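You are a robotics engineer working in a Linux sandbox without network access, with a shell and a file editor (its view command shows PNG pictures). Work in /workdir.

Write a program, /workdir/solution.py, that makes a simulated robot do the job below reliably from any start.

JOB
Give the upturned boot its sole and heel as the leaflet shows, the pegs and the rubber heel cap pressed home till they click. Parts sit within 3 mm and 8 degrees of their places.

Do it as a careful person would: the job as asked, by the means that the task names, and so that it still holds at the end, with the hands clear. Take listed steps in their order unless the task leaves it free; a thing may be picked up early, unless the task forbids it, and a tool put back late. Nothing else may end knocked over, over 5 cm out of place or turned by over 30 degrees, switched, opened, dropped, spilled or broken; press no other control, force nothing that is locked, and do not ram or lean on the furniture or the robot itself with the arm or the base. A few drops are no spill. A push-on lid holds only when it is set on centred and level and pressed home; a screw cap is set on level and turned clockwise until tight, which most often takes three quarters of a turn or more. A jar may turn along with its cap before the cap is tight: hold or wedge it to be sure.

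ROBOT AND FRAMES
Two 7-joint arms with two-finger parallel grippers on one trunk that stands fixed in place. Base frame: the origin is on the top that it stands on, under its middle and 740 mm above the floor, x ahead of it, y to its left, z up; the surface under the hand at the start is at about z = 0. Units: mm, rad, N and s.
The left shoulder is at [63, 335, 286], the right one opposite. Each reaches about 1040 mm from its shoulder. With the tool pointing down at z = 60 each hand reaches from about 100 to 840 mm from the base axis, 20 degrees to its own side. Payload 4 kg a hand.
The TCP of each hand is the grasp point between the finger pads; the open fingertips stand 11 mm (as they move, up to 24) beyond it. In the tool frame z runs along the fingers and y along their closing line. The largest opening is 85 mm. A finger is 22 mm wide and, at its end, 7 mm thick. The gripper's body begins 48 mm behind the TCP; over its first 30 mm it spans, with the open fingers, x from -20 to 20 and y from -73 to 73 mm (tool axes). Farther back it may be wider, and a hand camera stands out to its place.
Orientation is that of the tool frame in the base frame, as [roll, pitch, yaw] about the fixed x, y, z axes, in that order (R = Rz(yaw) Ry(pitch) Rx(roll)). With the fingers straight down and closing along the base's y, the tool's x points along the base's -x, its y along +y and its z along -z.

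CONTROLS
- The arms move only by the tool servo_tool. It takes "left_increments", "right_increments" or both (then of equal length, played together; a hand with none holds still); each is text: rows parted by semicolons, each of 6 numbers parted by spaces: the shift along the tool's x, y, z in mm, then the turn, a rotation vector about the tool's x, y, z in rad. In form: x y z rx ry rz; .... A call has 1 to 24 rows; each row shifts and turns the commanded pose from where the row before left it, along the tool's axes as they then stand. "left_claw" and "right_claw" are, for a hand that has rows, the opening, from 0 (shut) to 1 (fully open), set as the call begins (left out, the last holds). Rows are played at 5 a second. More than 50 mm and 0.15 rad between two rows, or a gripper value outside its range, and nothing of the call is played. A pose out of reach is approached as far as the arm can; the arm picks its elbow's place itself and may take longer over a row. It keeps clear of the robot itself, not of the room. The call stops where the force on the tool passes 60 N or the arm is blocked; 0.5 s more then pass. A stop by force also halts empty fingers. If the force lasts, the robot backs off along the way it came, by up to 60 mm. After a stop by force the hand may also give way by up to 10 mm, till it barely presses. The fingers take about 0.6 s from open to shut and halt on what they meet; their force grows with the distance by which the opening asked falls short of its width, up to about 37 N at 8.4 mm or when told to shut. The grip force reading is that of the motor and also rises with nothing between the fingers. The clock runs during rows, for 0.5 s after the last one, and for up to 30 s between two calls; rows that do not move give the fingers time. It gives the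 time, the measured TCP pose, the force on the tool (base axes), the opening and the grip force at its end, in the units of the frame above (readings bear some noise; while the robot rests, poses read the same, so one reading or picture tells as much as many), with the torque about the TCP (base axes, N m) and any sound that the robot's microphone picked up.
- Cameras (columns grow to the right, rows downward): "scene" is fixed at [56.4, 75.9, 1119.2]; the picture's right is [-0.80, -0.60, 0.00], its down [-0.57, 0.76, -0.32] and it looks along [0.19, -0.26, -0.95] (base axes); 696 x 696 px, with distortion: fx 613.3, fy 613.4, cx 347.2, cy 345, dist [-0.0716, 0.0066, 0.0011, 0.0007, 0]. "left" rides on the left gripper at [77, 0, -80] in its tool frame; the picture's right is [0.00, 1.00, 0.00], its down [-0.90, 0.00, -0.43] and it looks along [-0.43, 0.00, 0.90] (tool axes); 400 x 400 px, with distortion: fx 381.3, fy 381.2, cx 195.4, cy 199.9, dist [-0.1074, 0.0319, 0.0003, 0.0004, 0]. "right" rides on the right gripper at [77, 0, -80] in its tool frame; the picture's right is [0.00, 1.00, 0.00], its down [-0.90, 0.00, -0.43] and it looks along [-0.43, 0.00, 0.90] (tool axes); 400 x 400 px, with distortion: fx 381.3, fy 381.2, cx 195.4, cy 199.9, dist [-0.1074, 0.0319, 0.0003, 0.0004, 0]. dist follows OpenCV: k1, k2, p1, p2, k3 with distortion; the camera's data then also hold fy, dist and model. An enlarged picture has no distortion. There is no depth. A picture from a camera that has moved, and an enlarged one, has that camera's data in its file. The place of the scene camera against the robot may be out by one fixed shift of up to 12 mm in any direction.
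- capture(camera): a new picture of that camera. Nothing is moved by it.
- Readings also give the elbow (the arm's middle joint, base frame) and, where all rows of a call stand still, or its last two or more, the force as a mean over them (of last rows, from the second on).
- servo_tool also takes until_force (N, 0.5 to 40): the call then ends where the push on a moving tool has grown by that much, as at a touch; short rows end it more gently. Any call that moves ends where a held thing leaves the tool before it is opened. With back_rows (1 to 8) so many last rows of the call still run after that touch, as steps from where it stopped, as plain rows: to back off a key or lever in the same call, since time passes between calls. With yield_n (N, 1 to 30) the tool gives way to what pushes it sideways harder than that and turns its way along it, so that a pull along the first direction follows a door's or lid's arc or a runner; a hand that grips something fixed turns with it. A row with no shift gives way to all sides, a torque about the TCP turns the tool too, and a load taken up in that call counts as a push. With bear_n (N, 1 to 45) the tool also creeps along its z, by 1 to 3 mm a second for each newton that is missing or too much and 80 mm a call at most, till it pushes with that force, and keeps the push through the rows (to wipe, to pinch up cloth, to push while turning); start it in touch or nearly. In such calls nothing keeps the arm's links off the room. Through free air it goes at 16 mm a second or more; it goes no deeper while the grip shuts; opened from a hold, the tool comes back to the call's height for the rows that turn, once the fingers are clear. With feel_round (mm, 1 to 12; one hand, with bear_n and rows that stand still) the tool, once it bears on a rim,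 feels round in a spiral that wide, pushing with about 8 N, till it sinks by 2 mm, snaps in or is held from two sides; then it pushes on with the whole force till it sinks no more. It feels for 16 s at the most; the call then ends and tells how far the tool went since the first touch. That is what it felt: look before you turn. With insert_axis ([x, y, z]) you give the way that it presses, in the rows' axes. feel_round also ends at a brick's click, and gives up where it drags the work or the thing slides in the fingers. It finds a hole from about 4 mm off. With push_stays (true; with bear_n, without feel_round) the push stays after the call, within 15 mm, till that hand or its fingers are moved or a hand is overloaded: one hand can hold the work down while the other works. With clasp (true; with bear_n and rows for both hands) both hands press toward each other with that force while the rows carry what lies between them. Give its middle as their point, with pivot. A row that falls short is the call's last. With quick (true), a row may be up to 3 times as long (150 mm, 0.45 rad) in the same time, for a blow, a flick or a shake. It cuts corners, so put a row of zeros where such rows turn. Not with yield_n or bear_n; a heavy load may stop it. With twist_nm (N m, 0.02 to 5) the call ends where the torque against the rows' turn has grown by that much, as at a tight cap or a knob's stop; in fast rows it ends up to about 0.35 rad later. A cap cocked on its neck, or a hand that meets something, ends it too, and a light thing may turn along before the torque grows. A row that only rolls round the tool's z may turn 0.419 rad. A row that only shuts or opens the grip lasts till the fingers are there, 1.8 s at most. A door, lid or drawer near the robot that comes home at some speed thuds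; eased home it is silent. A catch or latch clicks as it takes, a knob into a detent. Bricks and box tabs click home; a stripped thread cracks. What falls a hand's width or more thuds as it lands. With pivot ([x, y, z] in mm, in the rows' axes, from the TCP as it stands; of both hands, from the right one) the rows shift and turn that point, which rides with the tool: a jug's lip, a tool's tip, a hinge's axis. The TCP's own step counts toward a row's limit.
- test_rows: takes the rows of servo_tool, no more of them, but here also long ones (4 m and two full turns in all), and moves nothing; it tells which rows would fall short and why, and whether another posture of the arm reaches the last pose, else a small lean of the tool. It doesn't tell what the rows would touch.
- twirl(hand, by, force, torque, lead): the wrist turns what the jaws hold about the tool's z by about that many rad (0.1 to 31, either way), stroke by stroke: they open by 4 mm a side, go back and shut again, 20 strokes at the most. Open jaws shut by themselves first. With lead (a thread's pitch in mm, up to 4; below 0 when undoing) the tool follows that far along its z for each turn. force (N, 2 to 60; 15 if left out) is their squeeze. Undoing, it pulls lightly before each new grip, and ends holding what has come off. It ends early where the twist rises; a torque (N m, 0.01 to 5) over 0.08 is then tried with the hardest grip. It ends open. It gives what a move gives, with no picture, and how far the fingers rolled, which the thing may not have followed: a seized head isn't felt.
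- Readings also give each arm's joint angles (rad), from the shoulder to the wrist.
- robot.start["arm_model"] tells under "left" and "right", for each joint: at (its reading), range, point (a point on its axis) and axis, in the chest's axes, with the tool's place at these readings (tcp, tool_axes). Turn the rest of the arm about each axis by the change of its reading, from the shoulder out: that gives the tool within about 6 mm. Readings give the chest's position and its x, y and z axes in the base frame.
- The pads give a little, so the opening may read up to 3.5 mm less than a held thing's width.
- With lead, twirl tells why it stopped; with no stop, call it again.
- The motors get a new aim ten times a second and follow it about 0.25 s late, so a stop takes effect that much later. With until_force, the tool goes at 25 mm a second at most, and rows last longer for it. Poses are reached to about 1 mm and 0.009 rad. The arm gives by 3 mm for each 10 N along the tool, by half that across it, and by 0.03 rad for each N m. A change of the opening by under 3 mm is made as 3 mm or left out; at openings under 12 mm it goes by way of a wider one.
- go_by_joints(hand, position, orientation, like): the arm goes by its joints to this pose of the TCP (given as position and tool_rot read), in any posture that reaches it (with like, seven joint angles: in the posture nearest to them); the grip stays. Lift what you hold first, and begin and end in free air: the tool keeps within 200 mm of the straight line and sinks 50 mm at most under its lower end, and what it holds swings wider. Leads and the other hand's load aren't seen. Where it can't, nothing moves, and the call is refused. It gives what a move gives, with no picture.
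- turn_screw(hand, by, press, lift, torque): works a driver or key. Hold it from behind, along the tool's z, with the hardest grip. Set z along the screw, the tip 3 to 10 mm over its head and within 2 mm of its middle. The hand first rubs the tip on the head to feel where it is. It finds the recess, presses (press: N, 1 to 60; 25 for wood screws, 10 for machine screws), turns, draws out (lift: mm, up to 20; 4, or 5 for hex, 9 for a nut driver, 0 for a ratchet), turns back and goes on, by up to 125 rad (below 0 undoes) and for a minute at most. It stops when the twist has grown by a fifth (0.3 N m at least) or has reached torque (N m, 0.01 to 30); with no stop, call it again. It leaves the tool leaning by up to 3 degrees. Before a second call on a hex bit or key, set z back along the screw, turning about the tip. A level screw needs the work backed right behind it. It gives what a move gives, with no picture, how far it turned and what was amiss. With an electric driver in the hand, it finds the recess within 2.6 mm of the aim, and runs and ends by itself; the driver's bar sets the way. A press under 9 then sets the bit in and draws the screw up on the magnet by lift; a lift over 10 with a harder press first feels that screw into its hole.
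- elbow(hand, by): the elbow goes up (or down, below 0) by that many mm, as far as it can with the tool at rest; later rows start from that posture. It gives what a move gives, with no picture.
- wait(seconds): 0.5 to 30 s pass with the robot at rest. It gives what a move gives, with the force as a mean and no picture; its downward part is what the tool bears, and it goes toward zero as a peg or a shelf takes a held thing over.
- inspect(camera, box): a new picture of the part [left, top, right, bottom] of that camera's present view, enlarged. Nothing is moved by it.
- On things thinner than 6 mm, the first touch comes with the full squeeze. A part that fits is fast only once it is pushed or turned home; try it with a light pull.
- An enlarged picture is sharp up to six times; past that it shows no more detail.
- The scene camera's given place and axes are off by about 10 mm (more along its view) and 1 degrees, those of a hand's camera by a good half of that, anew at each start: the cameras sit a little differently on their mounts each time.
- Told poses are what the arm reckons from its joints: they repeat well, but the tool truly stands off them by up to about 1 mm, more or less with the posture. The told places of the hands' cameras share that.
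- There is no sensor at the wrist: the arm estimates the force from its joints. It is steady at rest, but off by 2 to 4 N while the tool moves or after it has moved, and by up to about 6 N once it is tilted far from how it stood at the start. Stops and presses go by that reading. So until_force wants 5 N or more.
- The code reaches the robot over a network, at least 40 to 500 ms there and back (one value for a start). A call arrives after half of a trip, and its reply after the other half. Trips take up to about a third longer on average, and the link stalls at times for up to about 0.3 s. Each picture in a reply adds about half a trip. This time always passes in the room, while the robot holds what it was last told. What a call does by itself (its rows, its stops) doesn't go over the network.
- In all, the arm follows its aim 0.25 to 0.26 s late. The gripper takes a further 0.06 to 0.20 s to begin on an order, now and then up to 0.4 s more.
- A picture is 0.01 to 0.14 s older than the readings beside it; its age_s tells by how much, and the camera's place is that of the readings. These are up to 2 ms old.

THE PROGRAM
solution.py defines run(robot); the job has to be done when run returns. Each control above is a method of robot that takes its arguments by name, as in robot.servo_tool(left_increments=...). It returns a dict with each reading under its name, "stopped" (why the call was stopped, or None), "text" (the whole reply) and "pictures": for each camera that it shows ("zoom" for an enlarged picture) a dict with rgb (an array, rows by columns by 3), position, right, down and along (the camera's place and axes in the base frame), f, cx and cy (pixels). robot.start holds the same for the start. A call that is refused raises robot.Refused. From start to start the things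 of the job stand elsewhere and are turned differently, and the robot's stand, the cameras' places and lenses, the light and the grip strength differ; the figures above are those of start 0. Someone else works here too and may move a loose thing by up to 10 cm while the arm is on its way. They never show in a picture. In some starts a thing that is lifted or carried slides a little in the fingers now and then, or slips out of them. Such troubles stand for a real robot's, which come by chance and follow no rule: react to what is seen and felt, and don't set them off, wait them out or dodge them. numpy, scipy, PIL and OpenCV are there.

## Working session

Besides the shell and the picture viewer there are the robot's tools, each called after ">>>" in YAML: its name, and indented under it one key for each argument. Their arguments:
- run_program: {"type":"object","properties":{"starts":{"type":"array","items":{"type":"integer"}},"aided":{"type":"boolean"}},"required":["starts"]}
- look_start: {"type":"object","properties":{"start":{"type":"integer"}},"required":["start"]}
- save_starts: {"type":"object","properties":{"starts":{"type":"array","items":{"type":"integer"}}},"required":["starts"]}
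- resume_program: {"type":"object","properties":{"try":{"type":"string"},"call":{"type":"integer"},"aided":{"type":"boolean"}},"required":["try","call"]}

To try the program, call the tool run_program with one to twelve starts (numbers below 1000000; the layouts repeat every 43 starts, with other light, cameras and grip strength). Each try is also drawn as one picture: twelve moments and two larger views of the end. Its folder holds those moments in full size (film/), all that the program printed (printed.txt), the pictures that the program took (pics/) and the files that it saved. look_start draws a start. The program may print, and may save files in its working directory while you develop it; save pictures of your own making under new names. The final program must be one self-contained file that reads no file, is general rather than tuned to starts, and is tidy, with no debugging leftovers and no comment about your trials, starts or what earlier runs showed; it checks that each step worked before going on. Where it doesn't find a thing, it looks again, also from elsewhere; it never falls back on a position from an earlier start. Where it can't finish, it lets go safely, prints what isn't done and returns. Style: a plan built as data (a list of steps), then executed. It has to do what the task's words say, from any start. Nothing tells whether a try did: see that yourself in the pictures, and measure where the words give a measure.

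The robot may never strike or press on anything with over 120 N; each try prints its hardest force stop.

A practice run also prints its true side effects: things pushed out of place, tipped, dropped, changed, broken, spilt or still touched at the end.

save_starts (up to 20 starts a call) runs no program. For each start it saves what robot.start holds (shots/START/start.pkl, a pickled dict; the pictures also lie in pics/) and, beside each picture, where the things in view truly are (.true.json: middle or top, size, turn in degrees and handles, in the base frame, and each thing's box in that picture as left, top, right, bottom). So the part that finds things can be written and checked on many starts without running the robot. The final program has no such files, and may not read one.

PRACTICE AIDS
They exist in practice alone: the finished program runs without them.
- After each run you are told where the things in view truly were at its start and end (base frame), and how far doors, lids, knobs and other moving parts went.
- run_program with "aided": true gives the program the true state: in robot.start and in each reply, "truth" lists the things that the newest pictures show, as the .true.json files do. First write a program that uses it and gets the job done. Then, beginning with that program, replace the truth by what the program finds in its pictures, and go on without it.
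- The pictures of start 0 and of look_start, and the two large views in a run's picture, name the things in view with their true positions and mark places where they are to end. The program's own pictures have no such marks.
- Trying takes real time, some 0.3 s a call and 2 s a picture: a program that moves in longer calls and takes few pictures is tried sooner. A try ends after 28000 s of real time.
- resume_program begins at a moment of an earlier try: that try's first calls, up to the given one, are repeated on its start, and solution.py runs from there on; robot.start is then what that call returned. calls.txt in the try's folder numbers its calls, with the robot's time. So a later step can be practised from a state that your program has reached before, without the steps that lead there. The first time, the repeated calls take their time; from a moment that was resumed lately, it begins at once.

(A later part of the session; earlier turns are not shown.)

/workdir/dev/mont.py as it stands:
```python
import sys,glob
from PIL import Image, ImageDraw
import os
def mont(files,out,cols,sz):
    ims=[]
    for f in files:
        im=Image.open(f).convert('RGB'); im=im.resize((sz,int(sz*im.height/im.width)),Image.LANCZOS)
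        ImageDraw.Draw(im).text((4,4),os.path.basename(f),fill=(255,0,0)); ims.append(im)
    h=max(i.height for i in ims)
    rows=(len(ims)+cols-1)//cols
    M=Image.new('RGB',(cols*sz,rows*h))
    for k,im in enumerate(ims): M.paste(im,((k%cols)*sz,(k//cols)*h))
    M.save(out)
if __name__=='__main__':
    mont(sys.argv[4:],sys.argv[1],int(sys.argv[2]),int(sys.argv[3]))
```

View /workdir/pics/a.png

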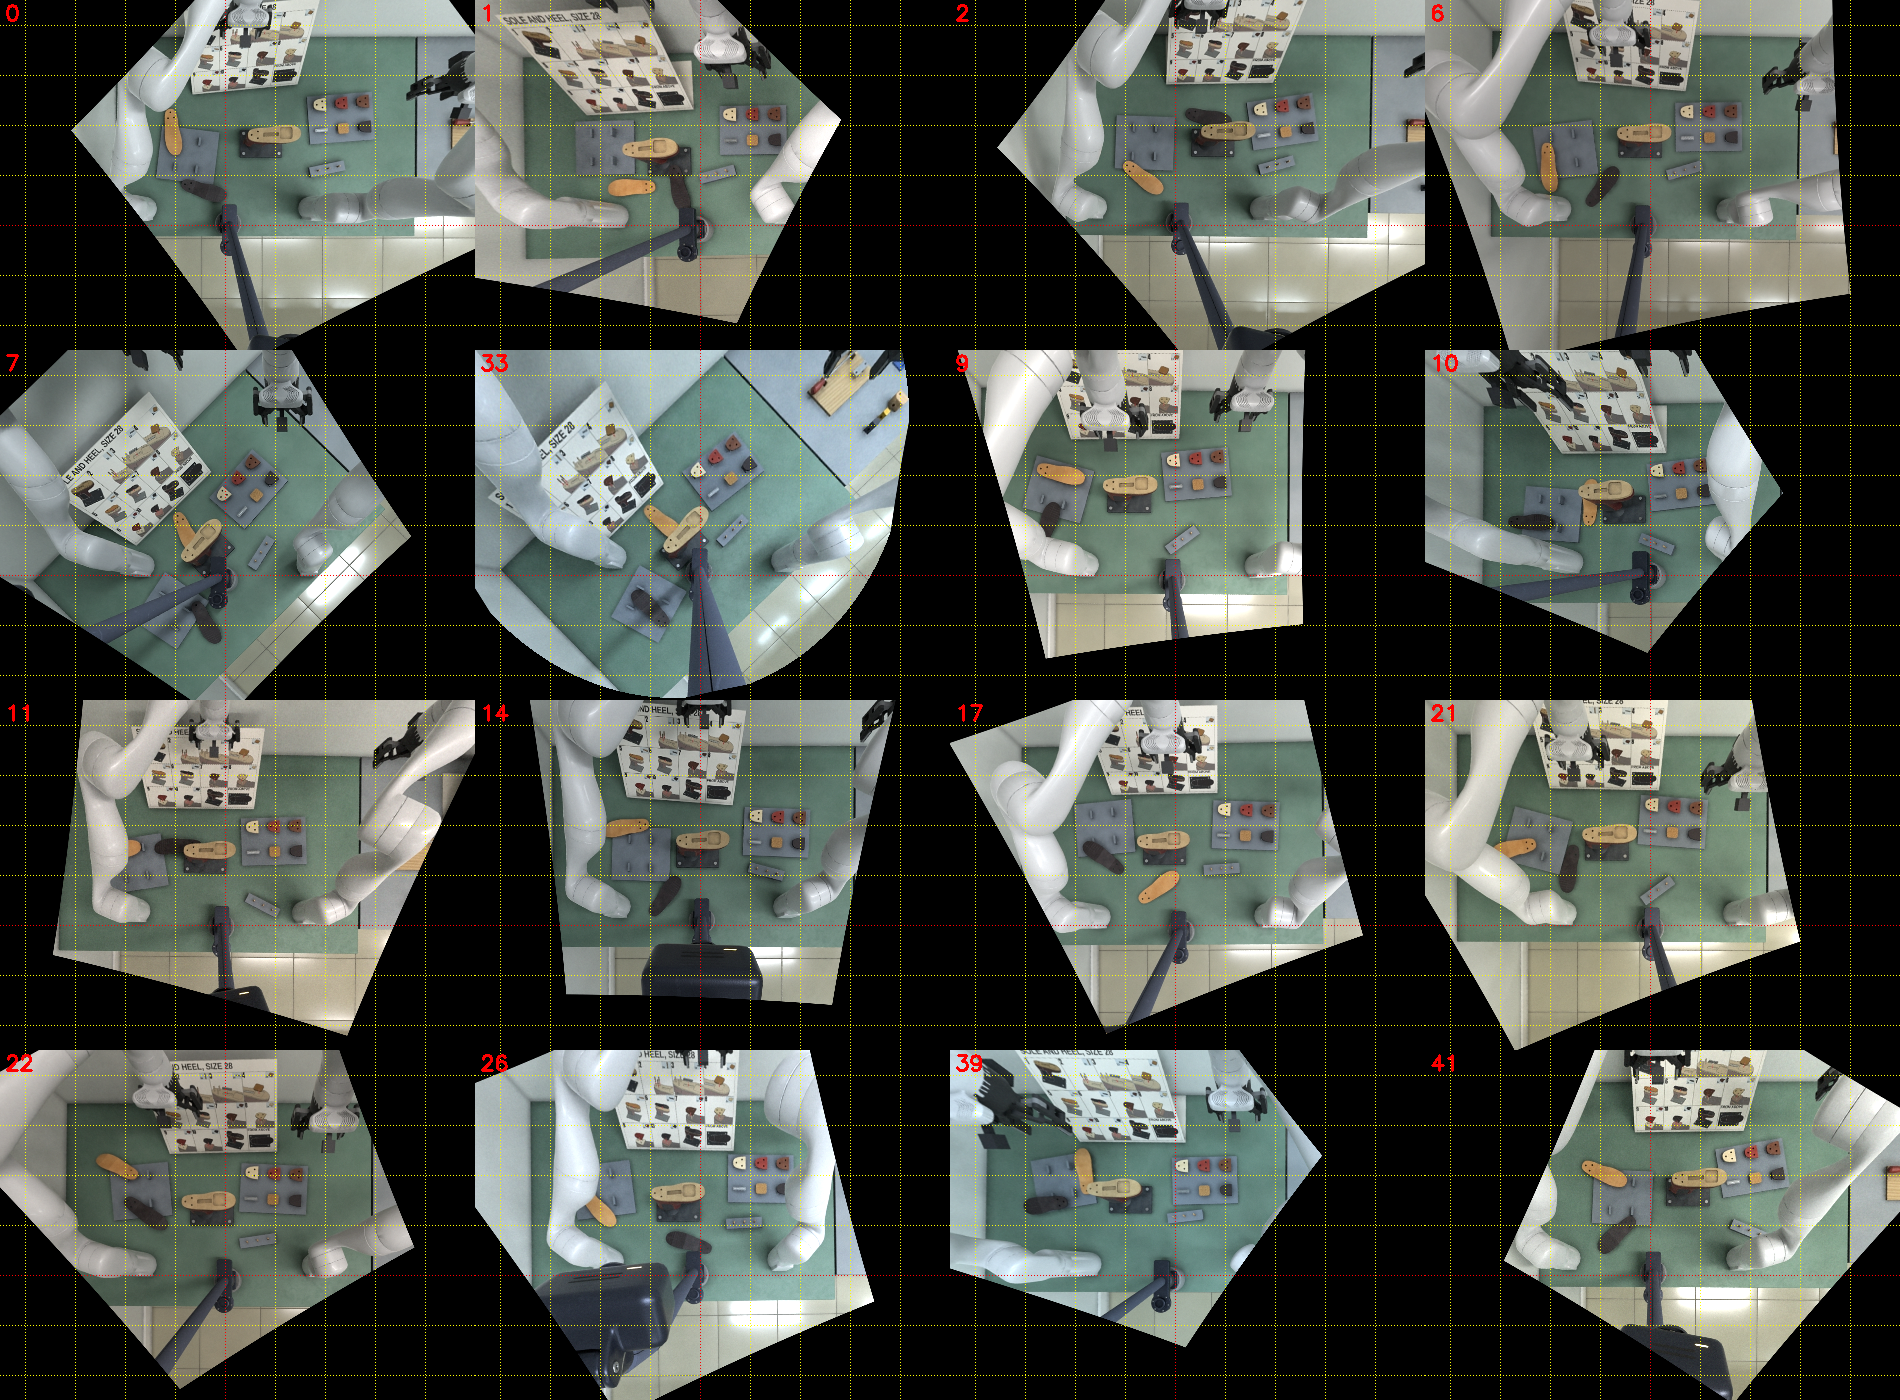

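```bash
cd /workdir
cat > dev/k0.py <<'E'
import numpy as np, cv2, pickle
from scipy.spatial.transform import Rotation
UP = np.array([0., 0., 1.])
def turn(v): return cv2.Rodrigues(np.asarray(v, float))[0]
def turn_of(R): return Rotation.from_matrix(R).as_rotvec()
def unit(v): return np.asarray(v,float)/np.linalg.norm(v)
def pose(R=np.eye(3), p=(0, 0, 0)):
    T = np.eye(4); T[:3, :3] = R; T[:3, 3] = p
    return T
def inverse(T): return pose(T[:3, :3].T, -T[:3, :3].T @ T[:3, 3])
def apply(T, P): return np.asarray(P, float) @ T[:3, :3].T + T[:3, 3]
def down(yaw,pitch=0,roll=0):
    c, s = np.cos(yaw), np.sin(yaw)
    return np.array([[c, s, 0], [s, -c, 0], [0, 0, -1.]])@turn([0,pitch,0])@turn([roll,0,0])
class Linkage:
    def __init__(self, model, chest):
        self.zero = np.array(model['at']); self.low, self.high = np.array(model['range']).T
        self.points = np.array(model['point']) + chest; self.axes = np.array(model['axis'])
        self.tool = pose(Rotation.from_matrix(np.array(model['tool_axes']).T).as_matrix(), np.array(model['tcp']) + chest)
    def forward(self, q):
        R, t = np.eye(3), np.zeros(3); points, axes = np.empty((7, 3)), np.empty((7, 3))
        for i in range(7):
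            points[i], axes[i] = R @ self.points[i] + t, R @ self.axes[i]
            R = turn(unit(axes[i]) * (q[i] - self.zero[i])) @ R
            t = points[i] - R @ self.points[i]
        return pose(R, t) @ self.tool, points, axes
    def solve(self, T, margin=0.06):
        d = T[:3, 3] - 300 * T[:3, 2] - self.points[1]
        q = np.array([np.sign(self.axes[0, 2]) * np.arctan2(d[1], d[0]), 0.6, 0, 1.7, 0, 0.84, 0])
        now, _, axes = self.forward(q)
        q[6] = np.arctan2(np.cross(now[:3, 0], T[:3, 0]) @ axes[6], now[:3, 0] @ T[:3, 0])
        low, high = self.low + margin, self.high - margin
        low[6]+=0.15; high[6]-=0.15
        for step in range(80):
            q = np.clip(q, low, high)
            now, points, axes = self.forward(q)
            e = np.r_[(T[:3, 3] - now[:3, 3]) / 300, cv2.Rodrigues(T[:3, :3] @ now[:3, :3].T)[0].ravel()]
            J = np.c_[np.cross(axes, now[:3, 3] - points) / 300, axes].T
            pull = np.array([0, 0, 1, 0, 0.3, 0, 0]) * 1e-3+1e-9
            H = J.T @ J + np.diag(pull + 2e-4); g = J.T @ e - pull * q
            dq = np.linalg.solve(H, g)
            free = ~(((q <= low) & (dq < 0)) | ((q >= high) & (dq > 0)))
            if not free.all():
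                dq[:] = 0; dq[free] = np.linalg.solve(H[np.ix_(free, free)], g[free])
            size = np.abs(dq).max()
            if size < 1e-3: break
            q = q + dq * min(1, 0.4 / size)
        return np.clip(q,low,high) if np.linalg.norm(e) < 0.006 else None
class Hand:
    def __init__(s,robot,name):
        s.robot,s.name=robot,name; st=robot.start
        s.link=Linkage(st['arm_model'][name],np.array(st['chest position'])); s.read(st); s.aim=s.T.copy()
        c=st['pictures'][name]; s.mount=inverse(s.T)@pose(np.c_[c['right'],c['down'],c['along']],c['position'])
    def read(s,r):
        s.r=r; s.T=pose(Rotation.from_euler('xyz',r[s.name+'_tool_rot']).as_matrix(),r[s.name+'_position']); s.q=np.array(r[s.name+'_joint angles'])
    def rows(s,T,step=40,rs=0.13):
        d=T[:3,3]-s.aim[:3,3]; dv=turn_of(s.aim[:3,:3].T@T[:3,:3])
        n=int(max(1,np.ceil(np.linalg.norm(d)/step),np.ceil(np.linalg.norm(dv)/rs)))
        return [np.r_[(s.aim[:3,:3]@turn(dv*i/n)).T@d/n,dv/n] for i in range(n)]
    def line(s,T,step=40,still=0,claw=None,**kw):
        rows=s.rows(T,step)+[np.zeros(6)]*still; A=s.aim.copy()
        if claw is not None: kw[s.name+'_claw']=claw
        for i in range(0,len(rows),24):
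            r=s.robot.servo_tool(**{s.name+'_increments':';'.join(' '.join('%.5f'%v for v in r) for r in rows[i:i+24])},**kw); s.read(r)
            if r['stopped']:
                if 'now lies on' in r['stopped']:
                    d=unit(T[:3,3]-A[:3,3]); s.aim=pose(T[:3,:3],A[:3,3]+d*((s.T[:3,3]-A[:3,3])@d))
                else: print('STOP',r['stopped']); s.aim=s.T.copy()
                return r
        s.aim=T.copy(); return r
    def joints(s,T):
        q=s.link.solve(T)
        if q is None: print('no IK',T[:3,3]); return None
        try: r=s.robot.go_by_joints(hand=s.name,position=T[:3,3].tolist(),orientation=Rotation.from_matrix(T[:3,:3]).as_euler('xyz').tolist(),like=q.tolist())
        except s.robot.Refused as e: print('refused',e); return None
        s.read(r); s.aim=T.copy() if not r['stopped'] else s.T.copy()
        print('J %.1f'%r['t'],T[:3,3].round(0),'err',(s.T[:3,3]-T[:3,3]).round(1),turn_of(T[:3,:3].T@s.T[:3,:3]).round(3),'dq',(s.q-q).round(2),r['stopped'] or '')
        return r
    def view_pose(s,P,R,d): return pose(R,np.array(P)-R@(s.mount[:3,3]+d*s.mount[:3,2]))
    def zoom(s,P,size,lens):
        C=s.T@s.mount; c=apply(inverse(C),P); u,v=lens['f']*c[:2]/c[2]+[lens['cx'],lens['cy']]; h=max(34,lens['f']*size/2/c[2])
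        h=min(h,200);u=np.clip(u,h,400-h);v=np.clip(v,h,400-h)
        return s.robot.inspect(camera=s.name,box=[int(u-h),int(v-h),int(u-h)+int(2*h),int(v-h)+int(2*h)])
E
cat dev/k0.py > solution.py; cat >> solution.py <<'E'
def run(robot):
    L=Hand(robot,'left'); R=Hand(robot,'right'); print(R.mount.round(4)); print(L.mount.round(4))
    lens=robot.start['pictures']['right']
    L.joints(pose(down(0.5),[380,380,400]))
    R.joints(pose(down(np.pi/2),[330,-200,400]))
    B=np.array([322,45,125.])
    for yaw,pitch,roll in [(90,0,0),(90,25,0),(0,0,0),(0,25,0),(180,0,0),(-60,0,0),(135,25,15),(45,25,-15)]:
        if R.joints(R.view_pose(B,down(*np.radians([yaw,pitch,roll])),260)):
            robot.wait(seconds=0.5); robot.capture(camera='right')
E
python3 - <<'E'
import pickle,time
exec(open('/workdir/dev/k0.py').read())
class Rb: start=pickle.load(open('/workdir/shots/17/start.pkl','rb'))
for n in('left','right'):
    h=Hand(Rb,n); print(h.mount.round(3)); t=time.time()
    for P in ([330,45,130],[200,-100,30],[174,90,20],[450,-400,30]):
        q=h.link.solve(pose(down(1.57),P)); print(None if q is None else q.round(2))
    print(time.time()-t)
E
```

```text
[[-2.0000e-03 -9.0300e-01 -4.3000e-01  7.7559e+01]
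 [ 1.0000e+00 -2.0000e-03 -1.0000e-03 -4.9000e-02]
 [-0.0000e+00 -4.3000e-01  9.0300e-01 -7.9245e+01]
 [ 0.0000e+00  0.0000e+00  0.0000e+00  1.0000e+00]]
[ 0.81  0.43 -0.    1.95  0.    0.76 -2.38]
[ 1.25  0.72  0.    1.83 -0.    0.59 -2.82]
[ 1.12  0.56 -0.    2.45  0.    0.13 -2.69]
None
0.005600452423095703
[[-3.0000e-03 -9.0300e-01 -4.2900e-01  7.6740e+01]
 [ 1.0000e+00 -2.0000e-03 -2.0000e-03  1.7800e-01]
 [ 1.0000e-03 -4.2900e-01  9.0300e-01 -7.9954e+01]
 [ 0.0000e+00  0.0000e+00  0.0000e+00  1.0000e+00]]
[ 0.94  0.56 -0.    1.72  0.    0.87  0.63]
[ 1.02  0.53 -0.    2.43  0.    0.18  0.55]
[1.3  0.72 0.   1.9  0.   0.52 0.27]
[-0.18  0.65 -0.    2.03  0.    0.47  1.75]
0.0033800601959228516
```

>>> run_program:
  starts: [17]

```text
start 17: the program ran to its end; ended at 87 s after 26 calls; force stops 0; side effects: none; picture: runs/007_start17/film.png
truly, at the start (base frame, mm): leather midsole middle [174.0, 90.0, 5.0], turned -56.0 degrees; rubber outsole middle [292.0, 308.0, 12.0], turned 52.0 degrees; brown heel lift middle [465.0, -338.0, 19.0], turned -93.0 degrees; cream heel lift middle [473.0, -169.0, 19.0], turned -93.0 degrees; red heel lift middle [469.0, -254.0, 19.0], turned -93.0 degrees; steel shank middle [373.0, -165.0, 19.0], turned -93.0 degrees; cork filler middle [369.0, -250.0, 19.0], turned -93.0 degrees; beech peg middle [240.0, -117.0, 21.0], turned -87.0 degrees; beech peg middle [242.0, -157.0, 21.0], turned -87.0 degrees; beech peg middle [244.0, -197.0, 21.0], turned -87.0 degrees; rubber heel cap middle [365.0, -335.0, 21.0], turned -93.0 degrees; leaflet middle [641.0, 67.0, 133.0], turned -90.0 degrees; spindle middle [396.0, -806.0, 24.0], turned -90.0 degrees
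truly, at the end (base frame, mm): leather midsole middle [174.0, 90.0, 5.0], turned -56.0 degrees; rubber outsole middle [292.0, 308.0, 12.0], turned 52.0 degrees; brown heel lift middle [465.0, -338.0, 19.0], turned -93.0 degrees; cream heel lift middle [473.0, -169.0, 19.0], turned -93.0 degrees; red heel lift middle [469.0, -254.0, 19.0], turned -93.0 degrees; steel shank middle [373.0, -165.0, 19.0], turned -93.0 degrees; cork filler middle [369.0, -250.0, 19.0], turned -93.0 degrees; beech peg middle [240.0, -117.0, 21.0], turned -87.0 degrees; beech peg middle [242.0, -157.0, 21.0], turned -87.0 degrees; beech peg middle [244.0, -197.0, 21.0], turned -87.0 degrees; rubber heel cap middle [365.0, -335.0, 21.0], turned -93.0 degrees; peg block middle [242.0, -157.0, 8.0], turned -87.0 degrees; sole board middle [411.0, 305.0, 14.0], turned -85.0 degrees; leaflet middle [641.0, 67.0, 133.0], turned -90.0 degrees; heel board middle [414.0, -252.0, 9.0], turned -93.0 degrees
[[-2.60000e-03 -9.03400e-01 -4.28800e-01  7.67402e+01]
 [ 1.00000e+00 -2.10000e-03 -1.60000e-03  1.78100e-01]
 [ 5.00000e-04 -4.28800e-01  9.03400e-01 -7.99536e+01]
 [ 0.00000e+00  0.00000e+00  0.00000e+00  1.00000e+00]]
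[[-2.30000e-03 -9.02700e-01 -4.30400e-01  7.75589e+01]
 [ 1.00000e+00 -2.20000e-03 -6.00000e-04 -4.95000e-02]
 [-4.00000e-04 -4.30400e-01  9.02700e-01 -7.92451e+01]
 [ 0.00000e+00  0.00000e+00  0.00000e+00  1.00000e+00]]
J 8.5 [380. 380. 400.] err [0.1 0.2 0.2] [-0.002  0.    -0.001] dq [ 0.12 -0.    0.13  0.   -0.   -0.    0.  ] 
J 19.4 [ 330. -200.  400.] err [ 0.1 -0.3  0.4] [ 0.004  0.002 -0.   ] dq [-0.11  0.01 -0.1  -0.01 -0.01  0.    0.01] 
J 21.8 [322.  80. 280.] err [-0.1  0.3 -1. ] [-0.001 -0.004  0.004] dq [-0.02  0.   -0.04 -0.    0.02  0.   -0.02] 
J 25.5 [322.  11. 280.] err [-0.1 -0.3  0.4] [-0.002 -0.001  0.002] dq [-0.03 -0.   -0.03  0.    0.01 -0.   -0.01] 
J 33.4 [357.  45. 280.] err [-0.2 -0.4 -0.3] [ 0.002 -0.    -0.004] dq [ 0.   -0.    0.    0.   -0.   -0.    0.01] 
J 37.2 [288.  45. 280.] err [-0.2 -0.4  0.6] [-0.002 -0.002 -0.004] dq [-0.01 -0.   -0.   -0.   -0.    0.    0.  ] 
J 49.7 [287.  45. 280.] err [-0.2 -0.1 -0.1] [-0.002 -0.004  0.   ] dq [ 0.01 -0.    0.02  0.01 -0.   -0.    0.01] 
J 63.4 [339.  15. 280.] err [-0.1 -0.2 -0.3] [ 0.002 -0.    -0.   ] dq [ 0.02 -0.    0.02  0.   -0.01 -0.    0.01] 
J 76.0 [373.  51. 275.] err [-0.1  0.1  0.1] [0.002 0.    0.007] dq [-0.02  0.   -0.05 -0.01  0.02 -0.   -0.02] 
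J 85.8 [271.  51. 275.] err [-0.  -0.2  0. ] [-0.003 -0.003 -0.002] dq [-0.02  0.   -0.02 -0.    0.    0.01 -0.  ]
```

```bash
cd /workdir; python3 dev/mont.py pics/a.png 4 480 $(ls runs/007_start17/pics/*right.png | tail -8)
```

```text
(no output)
```

View /workdir/pics/a.png

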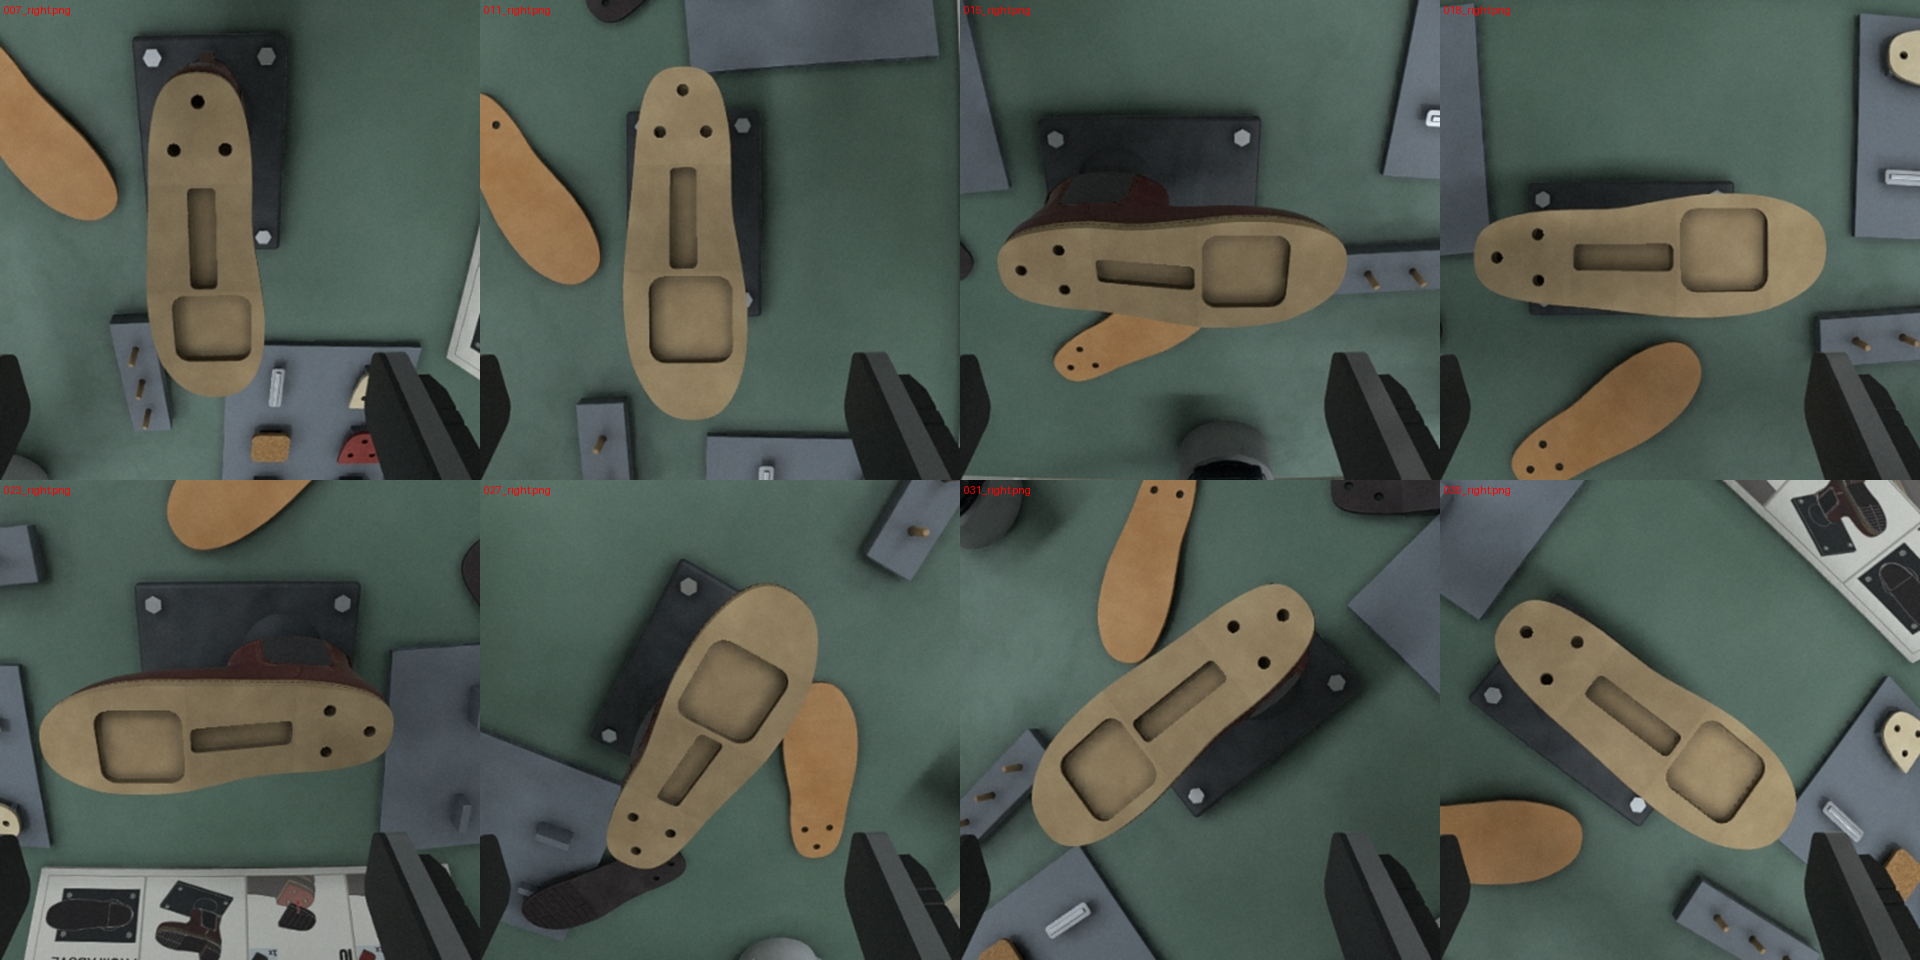

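```bash
cd /workdir; cat dev/k0.py > solution.py; cat >> solution.py <<'E'
def run(robot):
    L=Hand(robot,'left'); R=Hand(robot,'right')
    lens=robot.start['pictures']['right']; data={}
    def keep(tag,r):
        for k,p in r['pictures'].items(): data.setdefault(tag,[]).append(dict(p,kind=k,T=R.T.copy(),width=R.r['right_width']))
    def look(tag,P,ang,d,zooms):
        if R.joints(R.view_pose(P,down(*np.radians(ang)),d)):
            R.read(robot.wait(seconds=0.5)); keep(tag,robot.capture(camera='right'))
            for Z,s in zooms: keep(tag,R.zoom(Z,s,lens))
    L.joints(pose(down(0.5),[380,420,400]))
    R.joints(pose(down(np.pi/2),[330,-200,400]))
    B=np.array([325,55,125.]); H=B+[0,65,0]
    for ang in [(90,0,0),(90,25,0),(135,25,15),(180,0,0),(135,0,0),(45,25,-15),(45,0,0),(0,0,0),(0,25,0),(-45,0,0),(-80,0,0),(-45,25,0)]:
        look('boot',B,ang,235,[(H,75),(B,75),(B-[0,60,0],85)])
    for ang in [(0,-25,0),(0,-40,0)]:
        look('bootside',B-[0,0,30],ang,260,[(H,90),(B-[0,50,0],110),(B-[0,0,60],200)])
    R.joints(pose(down(np.pi/2),[330,-100,300]))
    parts=dict(brown=[465,-338,21],cream=[473,-169,21],red=[469,-254,21],shank=[373,-165,21],cork=[369,-250,21],cap=[365,-335,24])
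    for ang in [(87,25,0),(87,-10,0),(170,0,0),(0,0,0),(-60,0,0)]:
        look('board',[417,-252,20],ang,290,[])
        for n,P in parts.items(): keep(n,R.zoom(P,70,lens))
    for ang in [(90,25,0),(90,-15,0),(0,-15,0),(0,-40,0)]:
        look('pegs',[242,-157,25],ang,200,[([242,-157,28],35)])
    R.joints(pose(down(np.pi/2),[300,-100,300]))
    M=np.array([174,90,8.]); e=np.array([np.cos(-0.977),np.sin(-0.977),0])
    for ang in [(90,25,0),(90,0,0),(30,0,0),(30,25,0),(-40,0,0)]:
        look('midsole',M,ang,340,[(M-55*e,100),(M+50*e,110)])
    M=np.array([292,308,14.]); e=np.array([np.cos(0.91),np.sin(0.91),0])
    R.joints(pose(down(np.pi/2),[300,100,330]))
    L.joints(pose(down(0.0),[-50,560-100,500])) if 0 else None
    pickle.dump(data,open('data.pkl','wb'))
    # touches
    R.joints(pose(down(0),[325,55,200]))
    R.line(R.aim,claw=0,still=3)
    for P in ([325,125,170],[325,96,170],[343,70,170],[343,45,170],[326,60,170],[326,8,170],[326,-28,170]):
        R.line(pose(down(np.pi/2),P)); R.line(pose(down(np.pi/2),np.array(P)-[0,0,40]),step=2,until_force=6); print('touch',R.T[:3,3]-[0,0,24.4],R.r['right_ft_force'])
        keep('touch',robot.capture(camera='right'))
        R.line(pose(down(np.pi/2),P))
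    pickle.dump(data,open('data.pkl','wb'))
E
```

```text
(no output)
```

>>> run_program:
  starts: [17]

```text
start 17: the program ran to its end; ended at 204 s after 195 calls; force stops 0; side effects: none; picture: runs/008_start17/film.png
truly, at the start (base frame, mm): leather midsole middle [174.0, 90.0, 5.0], turned -56.0 degrees; rubber outsole middle [292.0, 308.0, 12.0], turned 52.0 degrees; brown heel lift middle [465.0, -338.0, 19.0], turned -93.0 degrees; cream heel lift middle [473.0, -169.0, 19.0], turned -93.0 degrees; red heel lift middle [469.0, -254.0, 19.0], turned -93.0 degrees; steel shank middle [373.0, -165.0, 19.0], turned -93.0 degrees; cork filler middle [369.0, -250.0, 19.0], turned -93.0 degrees; beech peg middle [240.0, -117.0, 21.0], turned -87.0 degrees; beech peg middle [242.0, -157.0, 21.0], turned -87.0 degrees; beech peg middle [244.0, -197.0, 21.0], turned -87.0 degrees; rubber heel cap middle [365.0, -335.0, 21.0], turned -93.0 degrees; leaflet middle [641.0, 67.0, 133.0], turned -90.0 degrees; spindle middle [396.0, -806.0, 24.0], turned -90.0 degrees
truly, at the end (base frame, mm): leather midsole middle [174.0, 90.0, 5.0], turned -56.0 degrees; rubber outsole middle [292.0, 308.0, 12.0], turned 52.0 degrees; cream heel lift middle [473.0, -169.0, 19.0], turned -93.0 degrees; red heel lift middle [469.0, -254.0, 19.0], turned -93.0 degrees; steel shank middle [373.0, -165.0, 19.0], turned -93.0 degrees; cork filler middle [369.0, -250.0, 19.0], turned -93.0 degrees; beech peg middle [240.0, -117.0, 21.0], turned -87.0 degrees; beech peg middle [242.0, -157.0, 21.0], turned -87.0 degrees; beech peg middle [244.0, -197.0, 21.0], turned -87.0 degrees; peg block middle [242.0, -157.0, 8.0], turned -87.0 degrees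; heel board middle [414.0, -252.0, 9.0], turned -93.0 degrees; leaflet middle [641.0, 67.0, 133.0], turned -90.0 degrees; sole board middle [411.0, 305.0, 14.0], turned -85.0 degrees
 0.  0.] 
J 80.3 [422.  55. 221.] err [ 0.5 -0.4 -0.1] [ 0.004  0.002 -0.004] dq [-0.01 -0.   -0.01  0.    0.01 -0.01 -0.  ] 
no IK [451.19755279  54.75611796 191.34100596]
J 87.2 [ 330. -100.  300.] err [ 0.   0.  -0.2] [ 0.002 -0.    -0.003] dq [-0.06  0.   -0.07 -0.    0.01  0.   -0.01] 
J 91.4 [ 416. -286.  205.] err [-0.2 -0.2  0. ] [ 0.001 -0.005 -0.001] dq [ 0.01 -0.    0.01 -0.    0.    0.   -0.  ] 
J 97.5 [ 421. -174.  191.] err [ 0.5  0.2 -0.5] [ 0.001  0.001 -0.002] dq [-0.01  0.   -0.01 -0.    0.    0.   -0.  ] 
J 105.6 [ 370. -243.  202.] err [0.1 0.  0.1] [0.002 0.    0.004] dq [-0.06  0.   -0.07 -0.    0.02  0.   -0.02] 
J 116.8 [ 465. -252.  202.] err [-0.2  0.2 -0. ] [ 0.002 -0.004  0.   ] dq [ 0.01  0.    0.01 -0.   -0.01  0.01  0.01] 
J 122.4 [ 441. -293.  202.] err [-0.5 -0.5 -0.2] [ 0.002 -0.    -0.   ] dq [ 0.02 -0.    0.02  0.   -0.01 -0.    0.01] 
no IK [ 242.14649145 -191.39178954  120.0930689 ]
J 129.8 [ 242. -122.  120.] err [ 0.3 -0.1 -0.2] [-0.004  0.002 -0.   ] dq [-0.03  0.   -0.04  0.    0.02 -0.   -0.03] 
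J 134.4 [ 277. -157.  120.] err [-0.5 -0.3  0.1] [ 0.    -0.    -0.002] dq [ 0. -0.  0.  0.  0. -0.  0.] 
J 137.9 [ 314. -157.   96.] err [-0.2  0.1 -0.3] [ 0.    -0.002 -0.004] dq [-0.  0. -0. -0.  0. -0.  0.] 
J 143.1 [ 300. -100.  300.] err [-0.2  0.3  0. ] [ 0.002 -0.003  0.002] dq [-0.09  0.01 -0.1  -0.01  0.01  0.   -0.01] 
J 145.8 [174.  57. 243.] err [-0.4  0.3  0.2] [ 0.003 -0.002 -0.002] dq [-0.13  0.01 -0.13 -0.01  0.02 -0.   -0.02] 
J 150.0 [174. 159. 235.] err [ 0.4 -0.2 -0.3] [0.004 0.    0.002] dq [-0.02  0.   -0.02 -0.    0.01  0.   -0.01] 
J 155.2 [234. 124. 235.] err [ 0.7  0.2 -0.3] [0.004 0.    0.006] dq [-0.01 -0.   -0.01  0.    0.   -0.   -0.  ] 
J 159.7 [145.  73. 243.] err [ 0.3  0.  -0.1] [ 0.004 -0.001 -0.   ] dq [-0.04 -0.   -0.04 -0.    0.01 -0.   -0.  ] 
J 163.5 [227.  45. 235.] err [0.  0.1 0. ] [ 0.002 -0.002 -0.002] dq [ 0.01 -0.    0.01  0.   -0.01 -0.    0.01] 
J 172.6 [300. 100. 330.] err [ 0.2 -0.1  0.2] [-0.002  0.003 -0.   ] dq [-0.04  0.   -0.06  0.    0.03 -0.   -0.02] 
J 177.7 [325.  55. 200.] err [-0.1  0.5 -0.1] [-0.001 -0.003 -0.   ] dq [ 0.    0.    0.   -0.   -0.01  0.    0.01] 
touch [324.8 125.3 142.5] [-1.8, 0.4, 0.2]
touch [324.7  95.9 143.1] [-1.4, 0.1, -0.2]
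touch [342.2  69.7 147.6] [-0.2, 0.3, -0.5]
touch [343.2  49.8 151.1] [-0.8, 0.2, -0.1]
touch [327.   64.1 148.7] [-0.2, -0.4, 0.8]
touch [327.1  19.1 152. ] [-0.8, 0.2, 1.1]
touch [326.8  -3.9 148.4] [0.0, 0.6, 0.2]
```

```bash
cd /workdir; cat > dev/vd.py <<'E'
import pickle,sys,numpy as np,cv2
def sheet(ims,out,cols,sz=400,gain=1.3):
    ims=[cv2.resize(np.clip(i*gain,0,255).astype(np.uint8),(sz,int(sz*i.shape[0]/i.shape[1])),interpolation=cv2.INTER_CUBIC) for i in ims]
    while len(ims)%cols: ims.append(0*ims[0])
    cv2.imwrite(out,np.vstack([np.hstack(ims[k:k+cols]) for k in range(0,len(ims),cols)])[...,::-1])
E
python3 - <<'E'
import sys; sys.path.insert(0,'dev')
from vd import *
d=pickle.load(open('runs/008_start17/data.pkl','rb')); print({k:len(v) for k,v in d.items()})
ims=[d['boot'][i]['rgb'] for i in (1,5,6,7)]+[d['bootside'][i]['rgb'] for i in (1,3)]+[d['cream'][i]['rgb'] for i in (0,1,3)]+[d['cap'][i]['rgb'] for i in (0,1,3)]+[d['shank'][i]['rgb'] for i in (0,3)]+[d['cork'][3]['rgb']]+[d['pegs'][i]['rgb'] for i in (1,5)]+[d['midsole'][i]['rgb'] for i in (1,13)]+[d['touch'][0]['rgb']]
sheet(ims,'pics/a.png',5,380)
E
```

```text
{'boot': 48, 'bootside': 4, 'board': 5, 'brown': 5, 'cream': 5, 'red': 5, 'shank': 5, 'cork': 5, 'cap': 5, 'pegs': 6, 'midsole': 15, 'touch': 7}
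```

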